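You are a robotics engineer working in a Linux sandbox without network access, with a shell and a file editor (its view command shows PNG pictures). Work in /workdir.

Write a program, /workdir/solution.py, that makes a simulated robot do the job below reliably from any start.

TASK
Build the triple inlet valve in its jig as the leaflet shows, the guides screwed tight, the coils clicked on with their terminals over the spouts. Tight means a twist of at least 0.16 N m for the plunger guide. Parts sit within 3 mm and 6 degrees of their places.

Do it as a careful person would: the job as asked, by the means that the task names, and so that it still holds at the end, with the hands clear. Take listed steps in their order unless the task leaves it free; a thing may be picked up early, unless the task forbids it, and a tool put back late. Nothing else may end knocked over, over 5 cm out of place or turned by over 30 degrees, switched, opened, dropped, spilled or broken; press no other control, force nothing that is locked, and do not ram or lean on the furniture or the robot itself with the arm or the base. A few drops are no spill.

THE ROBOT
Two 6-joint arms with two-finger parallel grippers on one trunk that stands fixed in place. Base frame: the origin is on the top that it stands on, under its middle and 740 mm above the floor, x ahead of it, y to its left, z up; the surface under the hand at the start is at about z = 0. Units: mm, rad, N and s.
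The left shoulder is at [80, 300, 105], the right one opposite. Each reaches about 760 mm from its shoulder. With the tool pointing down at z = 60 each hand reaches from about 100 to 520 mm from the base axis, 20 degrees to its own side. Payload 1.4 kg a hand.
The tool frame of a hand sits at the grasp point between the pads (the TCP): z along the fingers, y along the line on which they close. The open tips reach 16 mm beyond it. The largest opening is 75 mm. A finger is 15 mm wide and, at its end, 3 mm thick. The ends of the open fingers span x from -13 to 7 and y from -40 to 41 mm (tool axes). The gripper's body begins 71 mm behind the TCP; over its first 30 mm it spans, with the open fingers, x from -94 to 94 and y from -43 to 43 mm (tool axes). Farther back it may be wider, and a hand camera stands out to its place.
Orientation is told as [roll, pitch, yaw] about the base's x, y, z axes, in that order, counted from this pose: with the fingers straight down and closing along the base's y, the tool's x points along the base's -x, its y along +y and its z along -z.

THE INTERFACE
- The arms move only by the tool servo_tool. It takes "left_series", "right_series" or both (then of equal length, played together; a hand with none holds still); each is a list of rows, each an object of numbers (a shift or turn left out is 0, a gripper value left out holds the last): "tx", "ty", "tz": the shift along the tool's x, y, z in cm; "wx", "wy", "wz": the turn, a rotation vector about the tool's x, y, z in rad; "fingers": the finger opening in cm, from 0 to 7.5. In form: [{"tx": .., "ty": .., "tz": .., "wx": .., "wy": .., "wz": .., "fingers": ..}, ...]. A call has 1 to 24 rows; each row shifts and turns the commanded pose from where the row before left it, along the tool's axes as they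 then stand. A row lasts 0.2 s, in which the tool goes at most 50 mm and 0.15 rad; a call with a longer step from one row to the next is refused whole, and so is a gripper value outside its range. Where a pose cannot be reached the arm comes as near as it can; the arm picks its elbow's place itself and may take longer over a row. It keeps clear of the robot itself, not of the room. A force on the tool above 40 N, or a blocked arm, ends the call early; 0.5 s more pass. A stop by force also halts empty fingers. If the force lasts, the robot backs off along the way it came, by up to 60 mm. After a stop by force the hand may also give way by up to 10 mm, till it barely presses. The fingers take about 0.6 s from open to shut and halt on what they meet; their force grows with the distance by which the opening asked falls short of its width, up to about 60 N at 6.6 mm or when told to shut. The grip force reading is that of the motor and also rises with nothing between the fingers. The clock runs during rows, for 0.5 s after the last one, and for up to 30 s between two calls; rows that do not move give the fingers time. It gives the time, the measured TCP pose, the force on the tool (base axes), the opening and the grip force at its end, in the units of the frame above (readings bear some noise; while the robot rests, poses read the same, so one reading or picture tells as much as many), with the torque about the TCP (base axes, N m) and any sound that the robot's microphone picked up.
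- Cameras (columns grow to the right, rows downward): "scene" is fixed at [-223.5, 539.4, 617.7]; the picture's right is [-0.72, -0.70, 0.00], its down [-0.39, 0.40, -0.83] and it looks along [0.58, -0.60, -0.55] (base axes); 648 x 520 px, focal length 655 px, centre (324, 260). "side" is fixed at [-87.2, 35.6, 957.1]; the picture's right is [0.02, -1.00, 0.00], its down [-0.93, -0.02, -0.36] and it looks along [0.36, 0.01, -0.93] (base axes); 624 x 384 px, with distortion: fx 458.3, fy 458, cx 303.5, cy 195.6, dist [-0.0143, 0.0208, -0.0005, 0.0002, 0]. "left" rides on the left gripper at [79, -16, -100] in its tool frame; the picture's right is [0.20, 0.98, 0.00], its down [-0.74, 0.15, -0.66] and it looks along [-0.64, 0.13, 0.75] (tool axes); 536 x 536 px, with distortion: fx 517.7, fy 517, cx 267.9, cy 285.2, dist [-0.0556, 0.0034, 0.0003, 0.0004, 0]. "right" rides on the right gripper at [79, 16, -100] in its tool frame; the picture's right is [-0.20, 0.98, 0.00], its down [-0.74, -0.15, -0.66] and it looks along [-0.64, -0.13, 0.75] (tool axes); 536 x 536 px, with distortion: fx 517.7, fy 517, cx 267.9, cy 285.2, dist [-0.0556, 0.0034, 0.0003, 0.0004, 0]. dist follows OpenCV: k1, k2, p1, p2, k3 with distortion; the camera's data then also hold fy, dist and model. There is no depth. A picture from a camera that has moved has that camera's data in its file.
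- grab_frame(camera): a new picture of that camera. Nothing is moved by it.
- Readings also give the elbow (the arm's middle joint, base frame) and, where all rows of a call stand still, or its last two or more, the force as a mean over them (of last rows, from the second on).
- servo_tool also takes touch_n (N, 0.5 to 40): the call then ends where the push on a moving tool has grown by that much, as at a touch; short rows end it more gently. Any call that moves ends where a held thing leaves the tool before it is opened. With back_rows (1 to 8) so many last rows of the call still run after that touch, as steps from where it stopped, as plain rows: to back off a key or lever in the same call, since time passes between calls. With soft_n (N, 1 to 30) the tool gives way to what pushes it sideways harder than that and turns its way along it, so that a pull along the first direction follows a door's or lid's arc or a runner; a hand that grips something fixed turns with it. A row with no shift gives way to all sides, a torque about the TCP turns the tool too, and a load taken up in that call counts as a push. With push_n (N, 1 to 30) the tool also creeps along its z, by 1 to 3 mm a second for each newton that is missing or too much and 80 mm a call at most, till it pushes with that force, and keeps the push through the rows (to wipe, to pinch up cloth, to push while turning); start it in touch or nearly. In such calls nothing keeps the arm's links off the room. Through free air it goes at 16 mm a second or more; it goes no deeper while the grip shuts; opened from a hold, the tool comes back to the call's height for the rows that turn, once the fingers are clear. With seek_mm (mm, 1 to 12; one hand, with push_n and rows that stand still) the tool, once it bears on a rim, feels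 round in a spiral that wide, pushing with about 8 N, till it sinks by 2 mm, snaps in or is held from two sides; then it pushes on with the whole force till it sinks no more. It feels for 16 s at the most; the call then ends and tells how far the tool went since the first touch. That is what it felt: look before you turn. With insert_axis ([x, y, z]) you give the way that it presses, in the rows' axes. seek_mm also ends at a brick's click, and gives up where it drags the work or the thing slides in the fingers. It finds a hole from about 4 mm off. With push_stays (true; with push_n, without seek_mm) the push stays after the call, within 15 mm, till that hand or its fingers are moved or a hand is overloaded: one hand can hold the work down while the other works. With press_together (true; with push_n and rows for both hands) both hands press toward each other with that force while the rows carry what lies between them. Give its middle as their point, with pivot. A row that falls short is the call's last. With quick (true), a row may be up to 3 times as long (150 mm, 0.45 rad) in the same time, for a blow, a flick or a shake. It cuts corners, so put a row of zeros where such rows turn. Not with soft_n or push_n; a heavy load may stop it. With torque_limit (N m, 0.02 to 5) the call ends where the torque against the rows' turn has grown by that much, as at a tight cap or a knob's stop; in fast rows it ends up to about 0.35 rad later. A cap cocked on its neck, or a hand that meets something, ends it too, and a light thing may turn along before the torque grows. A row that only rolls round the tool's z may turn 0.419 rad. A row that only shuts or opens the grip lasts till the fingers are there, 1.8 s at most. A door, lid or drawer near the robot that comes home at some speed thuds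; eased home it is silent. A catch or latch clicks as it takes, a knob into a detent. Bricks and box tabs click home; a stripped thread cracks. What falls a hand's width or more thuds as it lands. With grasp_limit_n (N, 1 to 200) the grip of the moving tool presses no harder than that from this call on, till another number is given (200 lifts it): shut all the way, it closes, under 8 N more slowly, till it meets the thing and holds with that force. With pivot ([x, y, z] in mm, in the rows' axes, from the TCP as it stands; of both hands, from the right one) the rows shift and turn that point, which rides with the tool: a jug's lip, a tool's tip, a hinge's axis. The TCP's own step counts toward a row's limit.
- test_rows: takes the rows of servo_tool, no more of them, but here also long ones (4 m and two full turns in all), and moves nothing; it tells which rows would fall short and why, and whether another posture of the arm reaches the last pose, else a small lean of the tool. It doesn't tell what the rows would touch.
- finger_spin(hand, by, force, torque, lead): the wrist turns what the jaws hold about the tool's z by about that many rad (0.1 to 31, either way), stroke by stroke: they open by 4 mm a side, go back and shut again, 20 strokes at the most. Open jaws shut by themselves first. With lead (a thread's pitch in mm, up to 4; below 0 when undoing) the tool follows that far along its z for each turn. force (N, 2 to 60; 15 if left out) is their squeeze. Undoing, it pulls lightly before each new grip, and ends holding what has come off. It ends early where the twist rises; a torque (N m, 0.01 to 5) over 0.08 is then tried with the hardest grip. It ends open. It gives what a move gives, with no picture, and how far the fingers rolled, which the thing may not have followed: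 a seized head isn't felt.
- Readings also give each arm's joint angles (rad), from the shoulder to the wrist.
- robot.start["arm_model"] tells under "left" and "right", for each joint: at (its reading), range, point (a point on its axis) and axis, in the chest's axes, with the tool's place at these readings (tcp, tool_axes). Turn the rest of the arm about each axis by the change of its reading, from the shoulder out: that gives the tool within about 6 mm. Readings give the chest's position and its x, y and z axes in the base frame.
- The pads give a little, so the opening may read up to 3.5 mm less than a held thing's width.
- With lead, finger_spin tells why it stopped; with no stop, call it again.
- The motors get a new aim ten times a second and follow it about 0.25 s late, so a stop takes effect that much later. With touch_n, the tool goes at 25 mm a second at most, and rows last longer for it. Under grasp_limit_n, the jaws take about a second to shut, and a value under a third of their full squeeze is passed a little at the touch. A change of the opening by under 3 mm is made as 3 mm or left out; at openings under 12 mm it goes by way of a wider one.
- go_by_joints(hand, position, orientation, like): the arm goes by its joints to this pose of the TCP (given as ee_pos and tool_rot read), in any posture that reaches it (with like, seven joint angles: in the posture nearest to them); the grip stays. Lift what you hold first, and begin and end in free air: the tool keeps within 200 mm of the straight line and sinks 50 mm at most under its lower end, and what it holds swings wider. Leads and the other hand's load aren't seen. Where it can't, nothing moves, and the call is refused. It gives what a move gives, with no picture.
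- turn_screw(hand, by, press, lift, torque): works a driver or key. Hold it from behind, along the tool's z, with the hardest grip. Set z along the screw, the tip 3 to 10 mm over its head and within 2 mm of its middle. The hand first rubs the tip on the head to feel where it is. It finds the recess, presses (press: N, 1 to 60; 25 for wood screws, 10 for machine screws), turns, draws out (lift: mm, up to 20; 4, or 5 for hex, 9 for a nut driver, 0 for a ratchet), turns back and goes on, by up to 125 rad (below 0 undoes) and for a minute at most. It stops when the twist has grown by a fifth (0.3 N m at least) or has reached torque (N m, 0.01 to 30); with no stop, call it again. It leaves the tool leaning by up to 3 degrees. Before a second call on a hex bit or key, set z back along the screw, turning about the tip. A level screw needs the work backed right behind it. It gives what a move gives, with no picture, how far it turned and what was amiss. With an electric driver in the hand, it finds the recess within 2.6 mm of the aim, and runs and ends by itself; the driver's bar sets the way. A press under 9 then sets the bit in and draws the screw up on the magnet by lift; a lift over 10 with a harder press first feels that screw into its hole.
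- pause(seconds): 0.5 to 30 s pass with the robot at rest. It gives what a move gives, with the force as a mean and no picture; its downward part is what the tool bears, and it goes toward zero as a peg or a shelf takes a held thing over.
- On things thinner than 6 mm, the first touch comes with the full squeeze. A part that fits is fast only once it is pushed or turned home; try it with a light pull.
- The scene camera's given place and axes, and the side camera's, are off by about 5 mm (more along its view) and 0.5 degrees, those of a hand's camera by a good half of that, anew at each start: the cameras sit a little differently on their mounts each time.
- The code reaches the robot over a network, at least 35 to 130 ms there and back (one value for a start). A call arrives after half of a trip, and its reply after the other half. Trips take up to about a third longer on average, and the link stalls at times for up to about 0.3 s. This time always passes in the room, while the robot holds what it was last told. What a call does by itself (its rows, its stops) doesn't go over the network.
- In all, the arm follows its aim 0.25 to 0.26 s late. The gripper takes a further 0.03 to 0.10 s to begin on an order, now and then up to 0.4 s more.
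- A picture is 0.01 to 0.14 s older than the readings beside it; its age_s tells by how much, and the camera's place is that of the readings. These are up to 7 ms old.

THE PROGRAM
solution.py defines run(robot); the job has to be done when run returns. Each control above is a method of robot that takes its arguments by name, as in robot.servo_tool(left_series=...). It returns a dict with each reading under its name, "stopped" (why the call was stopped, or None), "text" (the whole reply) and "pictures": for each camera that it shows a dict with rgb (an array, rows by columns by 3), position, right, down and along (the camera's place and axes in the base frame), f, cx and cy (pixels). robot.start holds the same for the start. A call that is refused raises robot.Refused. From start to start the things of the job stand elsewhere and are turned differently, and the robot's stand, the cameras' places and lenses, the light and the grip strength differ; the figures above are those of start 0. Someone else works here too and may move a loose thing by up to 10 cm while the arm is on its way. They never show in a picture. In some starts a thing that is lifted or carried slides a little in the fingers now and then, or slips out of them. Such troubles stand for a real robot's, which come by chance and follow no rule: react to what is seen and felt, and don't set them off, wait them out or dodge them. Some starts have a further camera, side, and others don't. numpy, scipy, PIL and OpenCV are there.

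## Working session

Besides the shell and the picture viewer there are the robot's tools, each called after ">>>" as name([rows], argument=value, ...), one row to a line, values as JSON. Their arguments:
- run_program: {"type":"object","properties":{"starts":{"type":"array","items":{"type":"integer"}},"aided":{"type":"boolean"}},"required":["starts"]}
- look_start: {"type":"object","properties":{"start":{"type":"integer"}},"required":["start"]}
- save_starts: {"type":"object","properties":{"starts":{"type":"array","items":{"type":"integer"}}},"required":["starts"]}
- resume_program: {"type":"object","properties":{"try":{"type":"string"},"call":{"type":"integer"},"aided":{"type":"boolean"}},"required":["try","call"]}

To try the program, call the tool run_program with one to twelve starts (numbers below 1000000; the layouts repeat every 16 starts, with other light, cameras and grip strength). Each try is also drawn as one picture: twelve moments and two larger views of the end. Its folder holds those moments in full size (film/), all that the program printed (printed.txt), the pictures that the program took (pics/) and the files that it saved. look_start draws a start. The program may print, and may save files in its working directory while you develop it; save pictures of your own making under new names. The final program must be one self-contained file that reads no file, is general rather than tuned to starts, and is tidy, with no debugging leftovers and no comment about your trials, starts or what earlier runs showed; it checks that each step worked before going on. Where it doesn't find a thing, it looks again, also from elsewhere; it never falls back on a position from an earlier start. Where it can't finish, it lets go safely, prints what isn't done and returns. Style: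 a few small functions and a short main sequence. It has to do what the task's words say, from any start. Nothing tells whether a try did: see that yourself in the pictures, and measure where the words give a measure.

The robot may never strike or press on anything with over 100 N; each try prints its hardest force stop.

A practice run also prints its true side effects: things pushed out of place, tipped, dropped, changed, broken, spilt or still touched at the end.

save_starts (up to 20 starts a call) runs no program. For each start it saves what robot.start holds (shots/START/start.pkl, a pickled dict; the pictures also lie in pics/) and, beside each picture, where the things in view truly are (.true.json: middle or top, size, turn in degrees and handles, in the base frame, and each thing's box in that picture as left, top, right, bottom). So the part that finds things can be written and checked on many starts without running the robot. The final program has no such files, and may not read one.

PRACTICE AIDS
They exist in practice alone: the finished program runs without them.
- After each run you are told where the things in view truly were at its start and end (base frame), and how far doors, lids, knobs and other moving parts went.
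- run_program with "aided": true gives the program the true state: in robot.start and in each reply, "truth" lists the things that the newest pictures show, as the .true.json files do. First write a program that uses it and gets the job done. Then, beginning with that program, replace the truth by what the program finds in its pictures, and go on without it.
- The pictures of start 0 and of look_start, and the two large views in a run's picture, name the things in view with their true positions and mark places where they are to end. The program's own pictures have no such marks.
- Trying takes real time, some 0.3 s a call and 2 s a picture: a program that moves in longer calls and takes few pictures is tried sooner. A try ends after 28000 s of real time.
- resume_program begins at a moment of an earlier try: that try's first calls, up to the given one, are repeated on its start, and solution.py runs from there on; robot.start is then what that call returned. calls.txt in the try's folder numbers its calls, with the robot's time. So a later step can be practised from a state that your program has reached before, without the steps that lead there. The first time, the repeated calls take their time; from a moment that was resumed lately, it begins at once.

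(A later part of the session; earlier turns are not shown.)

```bash
cd /workdir && cat src/e_chain.py src/f_arm.py
```

```text
# ---------------------------------------------------------------- arm geometry

class Chain:
    """An arm's links. Angles: swing, shoulder, elbow and wrist pitch (downward), wrist tilt, roll."""
    AXES = np.array([Z, Y, Y, Y, Z, X])

    def __init__(self, start, hand):
        told, used = start["arm_model"][hand], [0, 1, 3, 4, 5, 6]
        chest = pose(np.transpose(start["chest axes"]), start["chest position"])
        points, axes = apply(chest, told["point"])[used], np.array(told["axis"])[used] @ chest[:3, :3].T
        tool = chest @ pose(Rotation.from_matrix(np.transpose(told["tool_axes"])).as_matrix(), told["tcp"])
        wrist = points[5] + axes[5] * (axes[5] @ (points[4] - points[5]))
        self.base = np.r_[points[0, :2], points[1, 2]]
        self.lengths = np.r_[0, norm(np.diff([self.base, *points[1:4], wrist], axis=0)), 0]
        self.tool = pose(np.c_[-Z, Y, X]) @ shift(*-apply(inv(tool), wrist))
        q = self.solve(tool)
        senses = np.sign(np.sum(self.joints(q)[1] * axes, 1))[:, None]
        self.low, self.high = np.sort(q[:, None] + senses * (told["range"] - np.c_[told["at"]])[used]).T

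    def frames(self, q):
        """The frames of the six links and of the tool, for an array of postures."""
        found = [shift(*self.base)]
        for length, axis, angles in zip(self.lengths, self.AXES, np.moveaxis(q, -1, 0)):
            found.append(found[-1] @ shift(length) @ turns(axis, angles))
        return found[1:] + [found[-1] @ self.tool]

    def joints(self, q):
        """A point on each joint's axis, and its direction."""
        links = np.array(self.frames(q)[:6])
        return links[:, :3, 3], np.einsum("jab,jb->ja", links[:, :3, :3], self.AXES)

    def jacobian(self, q):
        """The tool's step, in its own frame, for a turn of each joint."""
        tool, (points, axes) = self.frames(q)[-1], self.joints(q)
        return np.c_[np.cross(axes, tool[:3, 3] - points) @ tool[:3, :3], axes @ tool[:3, :3]].T

    def solve(self, tools):
        """The postures that give these tool poses; an elbow angle of 0 means out of reach."""
        flange = tools @ inv(self.tool)
        x, y, z = np.moveaxis(flange[..., :3, 3] - self.base, -1, 0)
        _, offset, upper, fore, hand, _ = self.lengths
        swing = np.arctan2(y, x)
        R = turns(Z, -swing) @ flange
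        pitch = np.arctan2(-R[..., 2, 0], R[..., 0, 0])
        out, down = np.hypot(x, y) - offset - hand * np.cos(pitch), -z - hand * np.sin(pitch)
        elbow = np.arccos(np.clip((out ** 2 + down ** 2 - upper ** 2 - fore ** 2) / (2 * upper * fore), -1, 1))
        shoulder = np.arctan2(down, out) - np.arctan2(fore * np.sin(elbow), upper + fore * np.cos(elbow))
        return np.stack([swing, shoulder, elbow, pitch - shoulder - elbow, np.arcsin(R[..., 1, 0].clip(-1, 1)),
                         np.arctan2(-R[..., 1, 2], R[..., 1, 1])], -1)

    def leeway(self, q):
        """How far the postures are from the joints' limits, a straight elbow and a wrist over the base."""
        _, offset, upper, fore, hand, _ = self.lengths
        out = offset + np.cos(np.cumsum(q[..., 1:4], -1)) @ (upper, fore, hand)
        return np.min([(q - self.low).min(-1), (self.high - q).min(-1), q[..., 2] / 2 - 0.15, out / 300 - 0.25], 0)


# ---------------------------------------------------------------- what is known, and how well

class Belief:
    """One Kalman filter over the errors of the arms' models and of the things' poses."""

    def __init__(self):
        self.cov, self.owners = np.zeros((0, 0)), []

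    def add(self, owner, cov):
        owner.slot = np.arange(len(cov)) + len(self.cov)
        self.cov = block_diag(self.cov, cov)
        self.owners.append(owner)

    def fade(self, slot, kept, cov):
        """Keeps only a share of what was learnt of some errors; they tend to the covariance `cov`."""
        kept = np.broadcast_to(kept, len(slot))
        self.cov[slot] *= kept[:, None]
        self.cov[:, slot] *= kept
        self.cov[np.ix_(slot, slot)] += cov * (1 - np.outer(kept, kept))

    def learn(self, H, before, after, change):
        """A pose that depends on the errors by H, of covariance `before`, was measured."""
        gain = self.cov @ H.T @ np.linalg.inv(before)
        self.cov -= gain @ (before - after) @ gain.T
        self.cov = (self.cov + self.cov.T) / 2
        for owner in self.owners:
            owner.correct(gain[owner.slot] @ change)


# ---------------------------------------------------------------- the arms

BAND = np.array([4.5, 14, 13, 8, 8, 8]) / 1000
PLAY = np.radians([0.15, 0, 0, 0, 0.12, 0.08])
SCATTER = np.array([1.8, 2.6, 2.6, 2.0, 2.0, 2.2]) / 1000
SUBSETS = np.array(list(itertools.product((0, 1), repeat=6))[1:])
DRIFT = np.diag(np.radians([0.1, 0.07, 0.07, 0.12, 0.12, 0.15]) ** 2)


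def rows_between(a, b):
    move = as_step(inv(a) @ b)
    n = int(max(norm(move[:3]) / 48, norm(move[3:]) / 0.145)) + 1
    shifts = [turn(-move[3:] * i / n)[:3, :3] @ move[:3] / (10 * n) for i in range(n)]
    return [dict(zip(("tx", "ty", "tz", "wx", "wy", "wz"), np.r_[s, move[3:] / n].tolist())) for s in shifts]


class Arm:
    """An arm, with a model of how its true pose differs from its readings."""

    def __init__(self, robot, hand, belief):
        self.robot, self.hand, self.belief, self.chain = robot, hand, belief, Chain(robot.start, hand)
        self.errors = np.zeros((5, 6))
        self.offset, self.sag, self.drift, self.stand, self.flange = self.errors
        self.sag[3:5] = 0.42 * DEG
        belief.add(self, block_diag(np.eye(6) * (2.2 * DEG) ** 2, np.eye(6) * (0.2 * DEG) ** 2, DRIFT,
                                    spread(5, 5, 5, 1.5, 1.5, 1.5), spread(1.5, 1.5, 1.5, 0.6, 0.6, 0.6)))
        self.play, self.lead, self.q, self.load = np.zeros(6), np.outer((-0.8, 0.8), BAND), None, None
        self.read(robot.start)
        self.command = self.told
        self.mount = inv(self.told) @ View(robot.start["pictures"][hand]).pose

    def correct(self, change):
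        self.errors += change.reshape(5, 6)

    def read(self, reply):
        axes = Rotation.from_euler("xyz", reply[self.hand + "_tool_rot"]).as_matrix()
        self.told = pose(axes, reply[self.hand + "_ee_pos"]) @ DOWN
        self.opening, self.reply = reply[self.hand + "_width"], reply
        self.pass_through(self.chain.solve(self.told))

    def pass_through(self, q):
        moved, self.q = (0 * q if self.q is None else q - self.q), q
        self.play = np.clip(self.play - moved, -PLAY, PLAY)
        kept = np.exp(-abs(moved) / 0.08 - norm(moved) / 0.5)
        self.drift *= kept
        self.belief.fade(self.slot[12:18], kept, DRIFT)

    def torques(self, q):
        """What the hand's weight puts on the joints (N m)."""
        points, axes = self.chain.joints(q)
        return -0.011 * np.cross(axes, apply(self.chain.frames(q)[-1], (-44, 0, -105)) - points)[:, 2]

    def slack(self, q):
        """True angles less read ones."""
        return self.offset + self.sag * self.torques(q) + self.drift + self.play

    def frames(self, q):
        """The true frames of links and tool at the readings q."""
        found = [step(self.stand) @ T for T in self.chain.frames(q + self.slack(self.q))]
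        return found[:-1] + [found[-1] @ step(self.flange)]

    @property
    def tool(self):
        return self.frames(self.q)[-1]

    def solve(self, tools):
        """The readings at which the tool truly has these poses."""
        return self.chain.solve(inv(step(self.stand)) @ tools @ inv(step(self.flange))) - self.slack(self.q)

    def sensitivity(self):
        """The tool's step for a change of each of the errors."""
        J = self.chain.jacobian(self.q + self.slack(self.q))
        return np.c_[J, J * self.torques(self.q), J, adjoint(inv(self.tool)), np.eye(6)]

    def call(self, control, **arguments):
        """Runs a control; tells whether it ran to its end."""
        self.read(getattr(self.robot, control)(**arguments))
        whole = not self.reply["stopped"] and "out of reach" not in self.reply["text"]
        if not whole:
            self.command = self.told
        return whole

    def send(self, postures, then=(), **options):
        """Commands the postures one after the other, and then some plain rows."""
        poses = [self.command, *self.chain.frames(np.array(postures))[-1]]
        rows, self.command = [row for a, b in zip(poses, poses[1:]) for row in rows_between(a, b)] + [*then], poses[-1]
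        return all(self.call("servo_tool", **{self.hand + "_series": rows[i:i + 24]}, **options)
                   for i in range(0, len(rows), 24))

    def led(self, ways):
        """What a command has to run ahead of joints that move these ways, for their friction."""
        return np.where(ways > 0, self.lead[1], np.where(ways < 0, self.lead[0], self.lead.mean(0)))

    def learn_lead(self, ways):
        lag = (self.chain.solve(self.command) - self.q).clip(-2.5 * BAND, 2.5 * BAND)
        self.lead += 0.3 * (lag - self.lead) * [ways < 0, ways > 0]

    def follow(self, path, pace=32.0, free=True):
        """Goes through the postures, by at most `pace` mm a row, easing in and out."""
        corners = np.array([self.q, *path])
        fine = np.vstack([np.linspace(a, b, 20, endpoint=False) for a, b in zip(corners, corners[1:])] + [path[-1]])
        places = self.chain.frames(fine)[-1][:, :3, 3]
        way = np.r_[0, np.cumsum(np.maximum(norm(np.diff(places, axis=0)), 290 * norm(np.diff(fine, axis=0))) + 1e-9)]
        n = int(way[-1] / pace) + 3
        marks = np.cumsum(np.minimum(np.arange(1, n + 1), np.arange(n, 0, -1)).clip(max=3))
        postures = np.transpose([np.interp(marks / marks[-1] * way[-1], way, angles) for angles in fine.T])
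        moves = np.diff([self.q, *postures], axis=0)
        ways = moves * (abs(moves).sum(0) > 0.003)
        for q in postures[:-1] if free else ():
            self.pass_through(q)
        commands = postures + self.led(ways)
        whole = self.send([*commands, commands[-1]])
        if whole and free:
            self.learn_lead(ways[-1])
        return whole

    def glide(self, goal, pace=12.0, free=True):
        """Moves the tool straight to a pose."""
        start, move = self.tool, as_step(inv(self.tool) @ goal)
        path = self.solve(np.array([start @ step(move * share) for share in np.linspace(0.25, 1, 4)]))
        if self.chain.leeway(path).min() < -0.025 or not self.follow(path, pace, free):
            raise Trouble("the hand could not go where it should")

    def settle(self, goal, across=0.5, along=1.0, point=(0, 0, 16), tries=8):
        """Nudges the fewest joints till a point of the tool is within these distances of its goal."""
        scale = np.array([across, across, along, 1.0 * DEG, 1.0 * DEG, 1.2 * DEG])
        kick = np.full(6, 0.4)
        for _ in range(tries):
            weigh = adjoint(shift(*-apply(self.tool, point)) @ self.tool) / scale[:, None]
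            error, J = weigh @ as_step(inv(self.tool) @ goal), weigh @ self.chain.jacobian(self.q)
            if max(norm(error[:2]), *abs(error[2:])) < 1:
                break
            moves = np.linalg.pinv(J * SUBSETS[:, None]) @ error * SUBSETS
            move = moves[np.argmin(norm(moves @ J.T - error) ** 2 + SUBSETS @ (norm(J.T) * SCATTER) ** 2)]
            ways, before = np.sign(move), self.q
            aim = before + move + ways * (PLAY + ways * self.play) + self.led(ways)
            if not self.send([aim + ways * kick * BAND, aim, aim]):
                break
            self.learn_lead(ways)
            stuck = (self.q - before) * ways < np.minimum(abs(move) / 2, 0.002)
            kick = np.where(stuck, kick + 0.5, 0.4)

    def set_fingers(self, opening, squeeze=None):
        """Opens or shuts the fingers, with the joints unloaded so that they do not creep meanwhile."""
        self.send([self.q + self.led(0)] * 2, [{"fingers": opening / 10}, {"tx": 0.0}],
                  **({"grasp_limit_n": squeeze} if squeeze else {}))
```

```bash
cd /workdir && cat src/g_room.py src/h_measure.py
```

```text
# ---------------------------------------------------------------- the work cell and the room in it

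def beads(a, b, radius, gap=None):
    """Spheres (x, y, z, radius) along a line."""
    centres = np.linspace(a, b, int(np.ceil(norm(np.subtract(a, b)) / (gap or radius))) + 1)
    return np.c_[centres, np.full(len(centres), radius)]


def moved(T, spheres):
    centres = apply(T, spheres[:, :3])
    return np.concatenate([centres, np.broadcast_to(spheres[:, 3:], centres.shape[:-1] + (1,))], -1)


def gaps_between(spheres, others):
    """For each row of `spheres` its least distance from `others` (one set, or one for each row)."""
    a, b = spheres[..., :3], others[..., :3]
    squares = (a ** 2).sum(-1)[..., None] + (b ** 2).sum(-1)[..., None, :] - 2 * a @ np.swapaxes(b, -1, -2)
    return (np.sqrt(squares.clip(0)) - spheres[..., 3:] - others[..., None, :, 3]).min((-1, -2))


def hand_spheres(arm, opening):
    camera = arm.mount[:3, 3] + (2, 0, -3)
    found = [beads((-44, 0, -112), (-44, 0, -130), 31), beads((-15, 0, -115), camera, 13), beads(camera, camera, 17)]
    found += [beads((x, -30, -84), (x, 30, -84), 14, 25) for x in (-80, -56, -32, -8)]
    for z, back, radius in ((14.3, -6, 1.7), (8, -11.5, 2.2), (0, -18.5, 3), (-11, -28, 4), (-24, -39, 6.5),
                            (-42, -54, 10), (-66, -94, 10)):
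        for y in (radius + opening / 2, -radius - opening / 2):
            found.append(beads((back + radius, y, z), (8 - radius, y, z), radius, 2.4 * radius + 2))
    return np.vstack(found)


LINKS = (beads((0, 0, -70), (15, 0, 0), 43), beads((45, 0, 0), (264, 0, 0), 40),
         np.vstack([beads((0, 0, 0), (55, 0, 50), 52), beads((100, 0, 45), (252, 0, 0), 38)]),
         beads((10, 0, 30), (74, 0, 42), 38), beads((0, 0, 0), (20, 0, 0), 33))
POLE = np.vstack([beads((0, 0, 15), (0, 0, 40), 62), beads((0, 0, 75), (0, 0, 75), 48),
                  beads((-12, 0, 120), (-190, 0, 560), 30)])


def link_spheres(frames):
    return [moved(T, spheres) for T, spheres in zip(frames, LINKS)]


def parked(arm, swing=50 * DEG):
    """A folded posture, swung outward, with the hand above everything on the table."""
    return np.array([swing * np.sign(arm.chain.base[1]), -2.05, 2.0, 1.35, 0, 0])


class Thing:
    """A thing and its pose: in the room, or in the tool's frame while an arm holds it."""

    def __init__(self, kind, at, cov, belief):
        self.kind, self.pose, self.belief, self.holder, self.done = kind, at, belief, None, False
        belief.add(self, cov)

    def correct(self, change):
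        self.pose = self.pose @ step(change)

    def put(self, at, cov):
        self.pose = at
        self.belief.fade(self.slot, 0.0, cov)

    @property
    def world(self):
        return self.holder.tool @ self.pose if self.holder else self.pose

    @property
    def parts(self):
        """The thing's model; rubber is squashed between the fingers."""
        if self.kind is not DIAPHRAGM or not self.holder:
            return self.kind.parts
        squash, across = np.eye(4), self.pose[1, :3]
        squash[:3, :3] -= np.outer(across, across) * np.clip(1 - (self.holder.opening + 0.4) / self.kind.width, 0, 0.6)
        return placed(squash, self.kind.parts)

    @property
    def middle(self):
        return apply(self.world, self.kind.middle)


class Cell:
    """The robot and everything that is known around it."""

    def __init__(self, robot):
        self.robot, self.belief, self.things = robot, Belief(), []
        self.arms = [Arm(robot, hand, self.belief) for hand in ("left", "right")]
        self.dice = np.random.default_rng(0)

    def add(self, kind, at, cov):
        self.things.append(Thing(kind, at, cov, self.belief))
        return self.things[-1]

    def all(self, *kinds):
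        return [thing for thing in self.things if thing.kind in kinds]

    def other(self, arm):
        return self.arms[arm is self.arms[0]]

    def bounds(self):
        """The corners of the space that is taken to be free of walls."""
        places = np.array([(0, -430, 0), (570, 430, 0)] + [t.middle for t in self.things if t.kind.squeeze])
        return places.min(0) - (400, 135, 0), places.max(0) + (120, 135, 1000)


def clearance(cell, arm, q, opening, without=()):
    """The least distance of the arm and its load from all else, for an array of postures."""
    frames, other = arm.frames(q), cell.other(arm)
    hand = hand_spheres(arm, opening)
    if arm.load and arm.load not in without:
        hand = np.vstack([hand, np.pad(apply(arm.load.pose, arm.load.kind.corners), ((0, 0), (0, 1)))])
    hand, links = moved(frames[-1], hand), link_spheres(frames)
    spheres = np.concatenate([hand, *links[1:]], 1)
    resting = other.frames(parked(other))
    fixed = np.vstack([POLE, *link_spheres(resting), moved(resting[-1], hand_spheres(other, 75)[::3] + (0, 0, 0, 10))])
    low, high = cell.bounds()
    least = np.min([gaps_between(spheres, fixed), gaps_between(hand, np.concatenate(links[:2], 1)),
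                    (np.minimum(spheres[..., :3] - low, high - spheres[..., :3]) - spheres[..., 3:]).min((1, 2))], 0)
    owner, spheres = np.repeat(np.arange(len(q)), spheres.shape[1]), spheres.reshape(-1, 4)
    for thing in cell.things:
        if not thing.holder and thing not in without:
            near = np.flatnonzero(spheres[:, 2] - spheres[:, 3] < thing.middle[2] + thing.kind.size + 30)
            near = near[norm(spheres[near, :3] - thing.middle) - spheres[near, 3] < thing.kind.size + 30]
            depth = apply(inv(thing.pose), spheres[near, :3]) @ thing.kind.planes[:, :3].T + thing.kind.planes[:, 3]
            np.minimum.at(least, owner[near], depth.max(1) - spheres[near, 3] - 8 * (thing.kind is LEAFLET))
    return least


def pose_costs(cell, arm, tools, opening, rise=0.0, without=(), margin=2.5):
    """How awkward each tool pose is, with the way up from it; infinite where it cannot be taken."""
    flat = tools.reshape(-1, 4, 4)
    q = np.array([arm.solve(shift(z=z) @ flat) for z in ((0, rise / 2, rise) if rise else (0,))])
    leeway, room = arm.chain.leeway(q).min(0), np.zeros(len(flat))
    able = np.flatnonzero(leeway > 0.03)
    for some in np.array_split(able, len(able) // 300 + 1) if len(able) else ():
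        room[some] = np.min([clearance(cell, arm, level[some], opening, without) for level in q], 0)
    costs = (((0.22 - leeway).clip(0) / 0.1) ** 2 + ((margin + 9 - room).clip(0) / 3) ** 2
             + 12 * (1 + flat[:, 2, 2]) + 0.15 * q[0, :, 5] ** 2)
    return np.where(room > margin, costs, np.inf).reshape(tools.shape[:-2])


def find_path(cell, arm, goal):
    """Postures that lead to the goal well clear of everything, from a lazily checked road map."""
    ends = np.array([arm.q, goal])
    cramped = clearance(cell, arm, ends, arm.opening) - 3

    def roomy(q):
        wanted = np.min(cramped + 55 * norm(q[:, None, :5] - ends[:, :5]), 1).clip(max=24)
        leeway = min(arm.chain.leeway(ends).min() - 0.01, 0.02)
        return (clearance(cell, arm, q, arm.opening) > wanted) & (arm.chain.leeway(q) > leeway)

    for count, scatter in ((0, 0), (60, 0.15), (150, 0.35), (250, 0.7)):
        nodes = arm.q + cell.dice.uniform(-0.4, 1.4, (count, 1)).clip(0, 1) * (goal - arm.q)
        nodes += scatter * (cell.dice.normal(size=(count, 6)) - (0, 0.6, 0.3, 0, 0, 0))
        nodes = np.vstack([ends, nodes[roomy(nodes)] if count else nodes])
        lengths, checked = norm(nodes[:, None] - nodes) + 0.3, set()
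        for _ in range(250):
            before = dijkstra(lengths, indices=1, return_predecessors=True)[1]
            if before[0] < 0:
                break
            route = [0]
            while route[-1] != 1:
                route.append(before[route[-1]])
            for a, b in zip(route, route[1:]):
                if (a, b) not in checked and not roomy(np.linspace(*nodes[[a, b]], int(lengths[a, b] / 0.04))).all():
                    lengths[a, b] = lengths[b, a] = 0
                    break
                checked.add((a, b))
            else:
                return nodes[route[1:]]
    raise Trouble("no free way for the arm")


def travel(cell, arm, goal):
    """Takes an arm to a posture, with the other one parked."""
    other = cell.other(arm)
    for mover, posture in ((other, parked(other)), (arm, goal)):
        if norm(mover.q - posture) > (0.15 if mover is other else 0.01):
            for q in find_path(cell, mover, posture):
                if not mover.follow([q]):
                    raise Trouble("the arm was stopped on its way")


# ---------------------------------------------------------------- measuring with a hand's camera

FIT_NOISE = spread(0.1, 0.1, 0.1, 0.1, 0.1, 0.1)
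ON_TABLE = spread(8, 8, 0.2, 0.2, 0.2, 10)


def hand_view(arm):
    view = View(arm.robot.grab_frame(camera=arm.hand)["pictures"][arm.hand])
    view.screened[int(view.project(apply(inv(arm.mount), (8, 0, -58)))[1]):] = 1
    return view


def set_mount(cell, arm):
    """Finds where the camera truly sits, from the open fingers in its picture."""
    arm.set_fingers(75)
    view, parts, guess = hand_view(arm), fingers_model(arm.opening), inv(arm.mount)
    fit, _, score = refine(view, parts, slide(view, parts, guess, 30)[1], guess,
                           adjoint(arm.mount) @ spread(2.5, 2.5, 2.5, 0.4, 0.4, 0.4) @ adjoint(arm.mount).T,
                           widths=(5, 4, 3, 2, 1, 1))
    if score > 0.35:
        arm.mount = inv(fit)
    return score > 0.35


def screens_for(cell, arm, thing, camera):
    """The solids that may hide a thing, in the camera's frame."""
    found = placed(inv(arm.mount), fingers_model(arm.opening - 1) + fingers_model(arm.opening + 3))
    ray = thing.middle - camera[:3, 3]
    for other in cell.things:
        to = other.middle - camera[:3, 3]
        apart = np.arccos(np.clip(unit(ray) @ unit(to), -1, 1))
        if other is not thing and apart < thing.kind.size / norm(ray) + other.kind.size / norm(to):
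            if norm(to) - other.kind.size < norm(ray) + thing.kind.size:
                found += placed(inv(camera) @ other.world, other.parts)
    return found


def measure(cell, arm, view, thing, least=0.42):
    """Fits a thing where it is expected in the picture, and learns from it; tells whether it is there."""
    camera, parts = arm.tool @ arm.mount, thing.parts
    guess, screens = inv(camera) @ thing.world, screens_for(cell, arm, thing, camera)
    H = np.zeros((6, len(cell.belief.cov)))
    H[:, thing.slot] = np.eye(6)
    if not thing.holder:
        H[:, arm.slot] = -adjoint(inv(thing.pose) @ arm.tool) @ arm.sensitivity()
    depth = np.r_[inv(guess)[:3, 3] * 0.15 / thing.kind.size, 0, 0, 0]
    before = H @ cell.belief.cov @ H.T + FIT_NOISE + np.outer(depth, depth)
    J = view.outline(parts, guess, screens, gap=10.0)[3]
    if len(J) < 8:
        return False
    doubt = np.sqrt(np.percentile(np.sum(J @ before * J, 1), 80))
    start, widths = guess, (2.5, 1.5, 1, 1)
    if doubt > 3:
        yaws = (0,) if thing.kind.is_round or doubt < 8 else np.sqrt(before[5, 5]) * np.array([0, -0.9, 0.9, -1.8, 1.8])
        start = max((slide(view, parts, guess @ turn(Z * yaw), 3 * doubt + 4, screens) for yaw in yaws),
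                    key=lambda found: found[0])[1]
        widths = (5, 4, 3, 2, 1.5, 1, 1) if doubt > 12 else (3, 2, 1.5, 1, 1)
    fit, after, score = refine(view, parts, start, guess, before, screens, widths)
    change = as_step(inv(guess) @ fit)
    thing.fit = fit, score, change, doubt, change @ np.linalg.solve(before, change), screens
    if score < least or change @ np.linalg.solve(before, change) > 35:
        return False
    blur = np.linalg.inv(np.linalg.inv(after) - np.linalg.inv(before) + 1e-6 * np.eye(6)) + np.diag((0.04 * change) ** 2)
    cell.belief.learn(H, before, np.linalg.inv(np.linalg.inv(blur) + np.linalg.inv(before)), change)
    return True


def look(cell, arm, *things):
    """Takes a picture and measures the things in it; tells for each whether it was seen."""
    view = hand_view(arm)
    return [measure(cell, arm, view, thing) for thing in things]


def viewpoints(cell, arm, point, ranges):
    """Tool poses that have a point in the free part of the picture, and their costs."""
    sights = arm.mount[:3, 3] + np.outer(ranges, arm.mount[:3, :3] @ unit(np.array([0, -0.2, 1])))
    leans = (turns(Y, np.radians([-30, -15, 0, 15, 30, 45]))[:, None] @ turns(X, np.radians([-25, 0, 25]))).reshape(-1, 4, 4)
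    axes = (turns(Z, np.radians(np.arange(0, 360, 24)))[:, None] @ DOWN @ leans).reshape(-1, 4, 4)
    tools = np.concatenate([shift(*point) @ axes @ shift(*-sight) for sight in sights])
    steep = -(tools @ arm.mount)[:, 2, 2]
    return tools, np.where(steep > 0.5, pose_costs(cell, arm, tools, arm.opening, margin=28) + 4 * (1 - steep), np.inf)


def calibrate(cell, arm, jig):
    """Learns the arm's errors by looking at the jig from postures as unlike as may be."""
    tools, costs = viewpoints(cell, arm, jig.middle, (190, 240))
    postures, seen = arm.solve(tools), 0
    novelty = np.full(len(tools), 3.0)
    for _ in range(10):
        best = np.argmin(0.15 * costs - novelty)
        travel(cell, arm, postures[best])
        seen += look(cell, arm, jig, *cell.all(RACK))[0]
        novelty = np.minimum(novelty, norm((postures - postures[best]) * (1.5, 1.5, 1.5, 1, 1.3, 0.6)) * 2)
        if seen == 5:
            return
    raise Trouble("the jig is not seen by the " + arm.hand + " hand")
```

```bash
cd /workdir && cat src/k_handle.py src/l_task.py dev/x_log.py dev/x_mech.py dev/ov.py dev/lib.py
```

```text
# ---------------------------------------------------------------- picking and placing

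def opening_for(kind):
    return kind.width + 15


def rise_for(kind):
    """How far the hand has to rise from a grip for its fingers to clear the thing."""
    return kind.height - apply(kind.holds[0], 16 * Z)[2] + 20


def grip_costs(cell, thing, places, rise=0.0, without=(), kind=None):
    """Costs [place, arm, hold, spin] of holding the thing at these places."""
    kind = kind or thing.kind
    tools = np.array(places)[:, None, None] @ kind.spins @ kind.holds[:, None]
    return np.stack([pose_costs(cell, arm, tools, opening_for(kind), max(rise, rise_for(kind)), [thing, *without])
                     for arm in cell.arms], 1)


def pick(cell, arm, thing, hold):
    """Takes a thing with the tool at `hold` in the thing's frame, and lifts it."""
    kind = thing.kind
    arm.set_fingers(opening_for(kind))
    travel(cell, arm, arm.solve(shift(z=rise_for(kind)) @ thing.pose @ hold))
    for height in (rise_for(kind) - 14, 0):
        if not look(cell, arm, thing)[0]:
            raise Trouble("the " + kind.name + " is not where it was")
        arm.glide(shift(z=height) @ thing.pose @ hold)
    look(cell, arm, thing)
    arm.settle(thing.pose @ hold, 0.9, 0.9)
    arm.set_fingers(0, kind.squeeze)
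    if not kind.width / 2 - 2 < arm.opening < kind.width + 3:
        raise Trouble("the fingers did not close on the " + kind.name)
    arm.load, thing.holder = thing, arm
    held = step(as_step(inv(arm.tool) @ thing.pose @ hold) * (1, 0, 1, 0, 1, 0)) @ inv(hold)
    thing.put(held, adjoint(inv(held)) @ spread(0.8, 0.3, 0.8, 1, 1.5, 2) @ adjoint(inv(held)).T)
    arm.glide(shift(z=rise_for(kind)) @ arm.tool, 9)
    check_hold(cell, arm)


def check_hold(cell, arm, *others):
    """Measures the held thing, and the others, in one picture."""
    seen = look(cell, arm, arm.load, *others)
    if not seen[0]:
        raise Trouble("the " + arm.load.kind.name + " is no longer in the fingers")
    return seen[1:]


def let_go(cell, arm, at, cov, rise, kind=None):
    thing = arm.load
    arm.set_fingers(thing.kind.width + 9)
    arm.load, thing.holder, thing.kind = None, None, kind or thing.kind
    thing.put(at, cov)
    arm.glide(shift(z=rise) @ arm.tool, 9)


def free_spots(cell, thing, count):
    """Some places on the table that lie well within reach and away from everything else."""
    spots = np.c_[cell.dice.uniform((110, -430), (430, 430), (600, 2)), np.full(600, 5.0)]
    reaches = np.array([norm(spots[:, :2] - arm.chain.base[:2]) for arm in cell.arms]).min(0)
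    room = np.min([(apply(inv(t.world), spots) @ t.kind.planes[:, :3].T + t.kind.planes[:, 3]).max(1)
                   for t in cell.things if t is not thing] + [norm(spots) - 110], 0) - thing.kind.size
    good = np.argsort((50 - room).clip(0) + (abs(reaches - 300) - 90).clip(0), kind="stable")[:count]
    return [shift(*spot[:2]) for spot in spots[good[room[good] > 15]]]


def around(spots, count):
    return [spot @ turn(Z * yaw) for spot in spots for yaw in np.arange(count) * 2 * np.pi / count]


def best(costs):
    return np.unravel_index(np.argmin(costs), costs.shape)


def fetch(cell, thing, places, there):
    """Picks a thing up for one of the places, whose grip costs are `there`; returns arm, place and spin.

    Where no grip suits both ends, the thing is first moved to a spot from which one does."""
    kind = thing.kind
    for _ in range(4):
        inspect(cell, thing)
        here = grip_costs(cell, thing, [thing.pose])
        goals, ends, costs = places, there, here.min(-1) + there.min(-1)
        if costs.min() > there.min() + here.min() + 7 or np.isinf(costs.min()):
            spots = around(free_spots(cell, thing, 10), 1 if kind.is_round else 8)
            via = grip_costs(cell, thing, spots)
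            onward = (via.min(-1) + there.min((0, -1))).min((1, 2), keepdims=True)
            relay = here.min(-1) + via.min(-1) + onward.clip(max=200) + 5
            if relay.min() < costs.min():
                goals, ends, costs = spots, via, relay
        if np.isinf(costs.min()):
            raise Trouble("the " + kind.name + " cannot be gripped where it is")
        place, side, hold = best(costs)
        arm, spin = cell.arms[side], kind.spins[ends[place, side, hold].argmin()]
        pick(cell, arm, thing, kind.spins[here[0, side, hold].argmin()] @ kind.holds[hold])
        if goals is places:
            return arm, place, spin
        set_down(cell, arm, goals[place] @ spin)
    raise Trouble("the " + kind.name + " cannot be brought to its place")


def set_down(cell, arm, place, kind=None, rests=None):
    """Puts the held thing on the table; it may come to rest otherwise than it is let go."""
    thing, rise = arm.load, rise_for(kind or arm.load.kind)
    travel(cell, arm, arm.solve(shift(z=rise) @ place @ inv(thing.pose)))
    check_hold(cell, arm, *cell.all(JIG))
    arm.glide(shift(z=8) @ place @ inv(thing.pose))
    arm.glide(shift(z=-0.5) @ place @ inv(thing.pose), 4, free=False)
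    let_go(cell, arm, place if rests is None else rests, spread(4, 4, 0.2, 0.2, 0.2, 4), rise, kind)


def inspect(cell, thing):
    pass


# ---------------------------------------------------------------- the steps of the job

def stand_up(cell, guide, seat):
    """Takes a lying guide by its nut with a leaning hand and sets it down so that it drops upright."""
    spots = free_spots(cell, guide, 8)
    onward = grip_costs(cell, guide, spots, kind=GUIDE).min(-1) + grip_costs(cell, guide, [seat], 55, cell.all(BODY), GUIDE).min(-1)
    stands, tilts = around(spots, 8), np.radians([14, 24])
    places = [stand @ shift(z=18.55 * np.sin(tilt) + 1) @ turn(Y * tilt) @ inv(LYING) for stand in stands for tilt in tilts]
    extra = np.add.outer(np.repeat(onward.min((1, 2)), 8), 8 * tilts).reshape(-1, 1, 1, 1)
    arm, place, _ = fetch(cell, guide, places, grip_costs(cell, guide, places, 55) + extra)
    set_down(cell, arm, places[place], GUIDE, stands[place // len(tilts)])


import pickle,time,os,traceback
np.set_printoptions(suppress=True,precision=2,linewidth=200)
_f=open('log.txt','w'); _t0=time.time(); _S=dict(n=0,pic=0,truth=None,clock=0,depth=0); os.makedirs('o',exist_ok=True)
def note(*a): print(f"[{_S['n']:4d} {time.time()-_t0:5.0f}s]"+' '*_S['depth'],*a,file=_f,flush=True)
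def six(v): return '('+' '.join(f'{x:.1f}' for x in np.r_[v[:3],np.degrees(v[3:])])+')'
class Spy:
    def __init__(s,r): s.r=r; s.start=r.start; s.Refused=r.Refused
    def __getattr__(s,k):
        def f(**a):
            r=getattr(s.r,k)(**a); _S['n']+=1
            if r.get('truth'): _S['truth']=r['truth']
            if k=='grab_frame': _S['raw']=r['pictures'][a['camera']]
            else:
                extra=[l for l in r['text'].split('\n') if not l.startswith(('left_','right_','chest','clock','truth')) and l.strip() and 'joints allow' not in l]
                if r.get('stopped') or extra: note('   >>',k,{x:y for x,y in a.items() if 'series' not in x},r.get('stopped'),' | '.join(extra)[:330])
            return r
        return f
_measure=measure
def measure(cell,arm,view,thing,*a,**k):
    thing.fit=None; ok=_measure(cell,arm,view,thing,*a,**k)
    if not hasattr(view,'im'):
        view.im=cv2.resize(np.uint8(255*(view.rgb[:,:,::-1]/255).clip(0,1)**.7),None,fx=1.5,fy=1.5,interpolation=cv2.INTER_CUBIC); view.n=_S['n']; view.keep=[]
    if thing.fit:
        fit,score,ch,doubt,m,scr=thing.fit
        note(f"  see {thing.kind.name[:9]}{'*' if thing.holder else ''} {'ok' if ok else 'NO'} s={score:.2f} d={doubt:.1f} m={m:.1f}",six(ch))
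        for p in view.outline(thing.parts,fit,scr,gap=4)[1]: cv2.circle(view.im,tuple(np.int32((p*1.5+.25)*16)),13,(255,0,255) if ok else (0,0,255),-1,cv2.LINE_AA,4)
        view.keep.append((thing.kind.name,thing.kind is LYING_GUIDE,bool(thing.holder),fit,score,ok))
        cv2.imwrite(f'o/{view.n:04d}.jpg',view.im[::-1,::-1],[1,88])
        pickle.dump(dict(pic={**_S['raw'],'rgb':cv2.imencode('.jpg',_S['raw']['rgb'],[1,95])[1]},fits=view.keep,mount=arm.mount,opening=arm.opening,hand=arm.hand,tool=arm.tool),open(f'o/{view.n:04d}.pkl','wb'))
    else: note('  see',thing.kind.name,'out of view')
    return ok
_settle=Arm.settle
def _s(self,goal,*a,**k):
    n=_S['n']; e=lambda:six(np.r_[apply(self.tool,k.get('point',(0,0,16)))-apply(goal,k.get('point',(0,0,16))),as_step(self.tool@inv(goal))[3:]]); e0=e()
    r=_settle(self,goal,*a,**k); note('  settle',e0,'->',e(),_S['n']-n); return r
Arm.settle=_s
_glide=Arm.glide
def _g(self,goal,*a,**k):
    r=_glide(self,goal,*a,**k); note('  glide',goal[:3,3].round(0),'err',six(np.r_[self.tool[:3,3]-goal[:3,3],as_step(self.tool@inv(goal))[3:]]),'F',self.reply[self.hand+'_force']); return r
Arm.glide=_g
_sf=Arm.set_fingers
def _sf2(self,o,*a,**k):
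    p=self.tool[:3,3]; r=_sf(self,o,*a,**k); note('  fingers',o,'->',self.opening,self.reply[self.hand+'_grip_force'],'crept',self.tool[:3,3]-p); return r
Arm.set_fingers=_sf2
def _d(x):
    if isinstance(x,Thing): return f'{x.kind.name}@{x.middle.round(0)}'
    if isinstance(x,Arm): return x.hand
    if isinstance(x,(str,int,float)): return str(x)[:12]
    if isinstance(x,np.ndarray) and x.shape==(6,): return str(x)
    return ''
def traced(name):
    f=globals()[name]
    def g(*a,**k):
        note(name,*filter(None,map(_d,a))); _S['depth']+=1
        try: return f(*a,**k)
        except Trouble as e: note('!! TROUBLE in',name,':',e); raise
        finally: _S['depth']-=1
    globals()[name]=g
def truth_things(cell):
    T={}
    for t in cell.robot.start['truth']: T[(t['name'],*t['centre'])]=t
    pl=np.array([t['centre'] for t in T.values() if t['name']=='plunger']); c=pl.mean(0)
    cell.add(JIG,shift(c[0]-15,c[1]+165),np.eye(6)*1e-10); cell.add(RACK,shift(c[0],c[1]),spread(5,5,.1,.1,.1,2))
    for t in T.values():
        P=shift(*t['centre'][:2])@turn(Z*(t['yaw']+90)*DEG); n=t['name']
        if n=='leaflet': cell.add(LEAFLET,P,ON_TABLE)
        elif n=='plunger': cell.add(PLUNGER,P@shift(z=5),spread(5,5,.3,1,1,1))
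        elif n=='plunger guide': cell.add(LYING_GUIDE,P@turn(Z*-90*DEG)@shift(-17.5),ON_TABLE)
        elif n=='coil': cell.add(COIL,P@shift(7),ON_TABLE)
        elif n=='diaphragm': cell.add(DIAPHRAGM,P,ON_TABLE)
        else: cell.add(BODY,P@shift(1),ON_TABLE)
def say_truth(cell,*names):
    for cam in ('side',): cell.robot.grab_frame(camera=cam)
    j=cell.all(JIG)[0].pose[:3,3]
    note('TRUTH',[(t['name'],t['centre'],t['yaw'],t['tilt']) for t in _S['truth'] if t['name'] in names and abs(t['centre'][0]-j[0])<40 and abs(t['centre'][1]-j[1])<90])
import io,base64,zlib
_names={id(v):k for k,v in list(globals().items()) if isinstance(v,(Kind,type)) and (isinstance(v,Kind) or k in('Cell','Arm','Thing','Belief','Chain'))}
class _P(pickle.Pickler):
    def persistent_id(s,o): return 'robot' if isinstance(o,Spy) else _names.get(id(o))
def checkpoint(cell,tag):
    for t in cell.things: t.fit=None
    for a in cell.arms: a.reply={k:v for k,v in a.reply.items() if k!='pictures'}
    _P(open(f'state_{_S["n"]}.pkl','wb')).dump(cell); note('CHECKPOINT',tag)
def restore(robot,text,n):
    spy=Spy(robot); _S['n']=n
    class U(pickle.Unpickler):
        def persistent_load(s,k): return spy if k=='robot' else globals()[k]
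    return U(io.BytesIO(zlib.decompress(base64.b64decode(text)))).load()
for n in ('travel','pick','calibrate','let_go','fetch','set_down','stand_up'): traced(n)
def go(cell,thing,seat,entry,supports,depth=1.5):
    arm,_,spin=fetch(cell,thing,[seat()],grip_costs(cell,thing,[seat()],entry+14,supports))
    goal=lambda z: shift(z=z)@seat()@spin@inv(thing.pose)
    travel(cell,arm,arm.solve(goal(entry+14))); check_hold(cell,arm,*supports)
    arm.glide(goal(entry+5)); check_hold(cell,arm,*supports)
    arm.settle(goal(entry+2.5),.4,point=thing.pose[:3,3]); check_hold(cell,arm,*supports)
    arm.settle(goal(entry+2.5),.4,point=thing.pose[:3,3]); checkpoint(cell,'above '+thing.kind.name)
    for z in np.r_[np.arange(entry-3,-depth,-6),-depth]:
        arm.glide(goal(z),4,free=False); note('   height',(thing.world-seat())[:3,3])
    look(cell,arm,thing,*supports)
    return arm,spin
def run(robot):
  try:
    if RESUME: cell=restore(robot,*RESUME)
    else:
        cell=Cell(Spy(robot)); truth_things(cell)
        for arm in cell.arms: m=arm.mount; note('mount',set_mount(cell,arm),six(as_step(inv(m)@arm.mount)))
        for arm in cell.arms: arm.follow([parked(arm)])
        for arm in cell.arms: calibrate(cell,arm,cell.all(JIG)[0])
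    jig=cell.all(JIG)[0]; body=cell.all(BODY)[0]
    if not body.done:
        arm,_=go(cell,body,lambda:jig.pose@shift(z=8),12,[jig]); let_go(cell,arm,jig.pose@shift(z=8),spread(1,1,.3,.3,.3,.5),35); look(cell,arm,jig,body); say_truth(cell,'valve body'); body.done=True
    for k,d in enumerate(cell.all(DIAPHRAGM)):
        if d.done: continue
        checkpoint(cell,'dia')
        seat=lambda:body.pose@shift(0,PITCH*(k-1),27)
        arm,_=go(cell,d,seat,7,[jig,body]); let_go(cell,arm,seat(),spread(1,1,1,1,1,1),30); look(cell,arm,jig,body,d); say_truth(cell,'diaphragm'); d.done=True
    for p,d in zip(cell.all(PLUNGER),cell.all(DIAPHRAGM)):
        if p.done: continue
        checkpoint(cell,'plunger')
        seat=lambda:d.pose@shift(z=8)
        arm,_=go(cell,p,seat,11,[jig,body,d],3); let_go(cell,arm,p.world,spread(1,1,2,3,3,1),30); look(cell,arm,jig,body,d,p); say_truth(cell,'plunger'); p.done=True
    for k,g in enumerate(cell.all(LYING_GUIDE,GUIDE)):
        checkpoint(cell,'guide')
        seat=lambda:body.pose@shift(0,PITCH*(k-1),25)
        if g.kind is LYING_GUIDE: stand_up(cell,g,seat())
  except Exception: note(traceback.format_exc())
  checkpoint(cell,'end')
import sys,cv2,numpy as np,glob
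sys.path.insert(0,'/workdir/dev'); from mont import mont
d=glob.glob(f'/workdir/runs/{sys.argv[1]}*')[0]; crop=int(sys.argv[2]); ims=[]
for n in sys.argv[3:]:
    im=cv2.imread(f'{d}/o/{int(n):04d}.jpg')
    if crop: im=im[400-crop//2:400+crop//2,402-crop//2:402+crop//2]
    im=cv2.resize(im,(480,480),interpolation=cv2.INTER_AREA); cv2.putText(im,n,(4,16),0,.6,(0,255,255),2); ims.append(im)
mont(ims,'/workdir/dev/m.png',min(4,len(ims)) if len(ims)!=6 else 3)
import pickle,glob,sys,json,time
for _f in sorted(glob.glob('/workdir/src/[a-z]_*.py')): exec(compile(open(_f).read(),_f,'exec'))
sys.path.insert(0,'/workdir/dev')
from mont import mont
np.set_printoptions(suppress=True,precision=2,linewidth=170)
def draw(view,parts,T,screens=(),zoom=2,crop=True,size=530,label=''):
    P,px,n,J=view.outline(parts,T,screens,gap=3)
    im=np.uint8(255*(view.rgb[:,:,::-1]/255).clip(0,1)**.7)
    if crop and len(px):
        lo,hi=px.min(0)-15,px.max(0)+15; c=(lo+hi)/2; w=max(hi-lo)
    else: c=np.array(im.shape[1::-1])/2; w=max(im.shape)
    s=size/w; M=np.array([[-s,0,size/2+s*c[0]],[0,-s,size/2+s*c[1]]])
    im=cv2.warpAffine(im,M,(size,size),flags=cv2.INTER_CUBIC)
    for p in px@M[:,:2].T+M[:,2]: cv2.circle(im,tuple(np.int32(p*16)),14,(255,0,255),-1,cv2.LINE_AA,4)
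    cv2.putText(im,label,(4,16),0,.55,(0,255,255),1)
    return im
def tool(r,h): return pose(Rotation.from_euler('xyz',r[h+'_tool_rot']).as_matrix(),r[h+'_ee_pos'])@DOWN
def bundle(build,params,items,free,rounds=(3,2,1.5,1,1,1,1),sig=2.0):
    """items: dict(view,T,prior,cov,screens)"""
    p0=dict(params)
    for width in rounds:
        parts=build(params); alts=[build({**params,k:params[k]+1e-4}) for k in free]
        n=len(free); H=np.eye(n)/sig**2; g=np.array([(p0[k]-params[k]) for k in free])/sig**2; keep=[]; sc=[]
        for it in items:
            v,T=it['view'],it['T']; eye=inv(T)[:3,3]; gap=4*np.linalg.norm(eye)/v.K[0,0]
            P,W,sh=visible_edges(parts,eye,gap,placed(inv(T),it.get('screens',())))
            sh=sh[v.shows(v.project(apply(T,P[sh])))]
            px,nr,J=v.linearise(P[sh],W[sh],T)
            S=[]
            for a in alts:
                Q=np.vstack([apply(at,E[0]) for s,at in a for E in s.edges(apply(inv(at),eye),gap)])
                d=np.sum((Q[sh]-P[sh])*J[:,:3],1)/1e-4 if Q.shape==P.shape else np.zeros(len(sh))
                S.append(np.where(abs(d)<50,d,0))
            S=np.array(S).T
            o,s=v.edge_peaks(px,nr,int(3*width+2)); t,w=match(o,s,np.zeros(len(px)),width)
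            it['score']=np.mean((s*np.exp(-.5*o**2)).max(1)); sc.append(it['score'])
            w=w/(2*width)**2; known=np.linalg.inv(it['cov']); off=as_step(inv(it['prior'])@T)
            A=(J.T*w)@J+known; B=(J.T*w)@S; a=(J.T*w)@t-known@off; Ai=np.linalg.inv(A)
            H+=(S.T*w)@S-B.T@Ai@B; g+=(S.T*w)@t-B.T@Ai@a; keep.append((Ai,B,a))
        d=np.linalg.solve(H,g)
        for k,x in zip(free,d): params[k]+=x
        for it,(Ai,B,a) in zip(items,keep): it['T']=it['T']@step(Ai@(a-B@d))
    sd=np.sqrt(np.diag(np.linalg.inv(H)))
    print('score',np.mean(sc).round(3),' '.join(f'{k}={params[k]:.2f}({s:.2f})' for k,s in zip(free,sd)))
    return params
def finger_mask(view):
    g=view.rgb; m=(g.max(2)<115)&(g[...,1]-g[...,0]<14)
    return m
def loadpic(run,n):
    e=pickle.load(open(glob.glob(f'/workdir/runs/{run}*')[0]+f'/o/{n:04d}.pkl','rb')); e['pic']['rgb']=cv2.imdecode(e['pic']['rgb'],1); e['view']=View(e['pic']); e['view'].screened[465:]=1; return e
```

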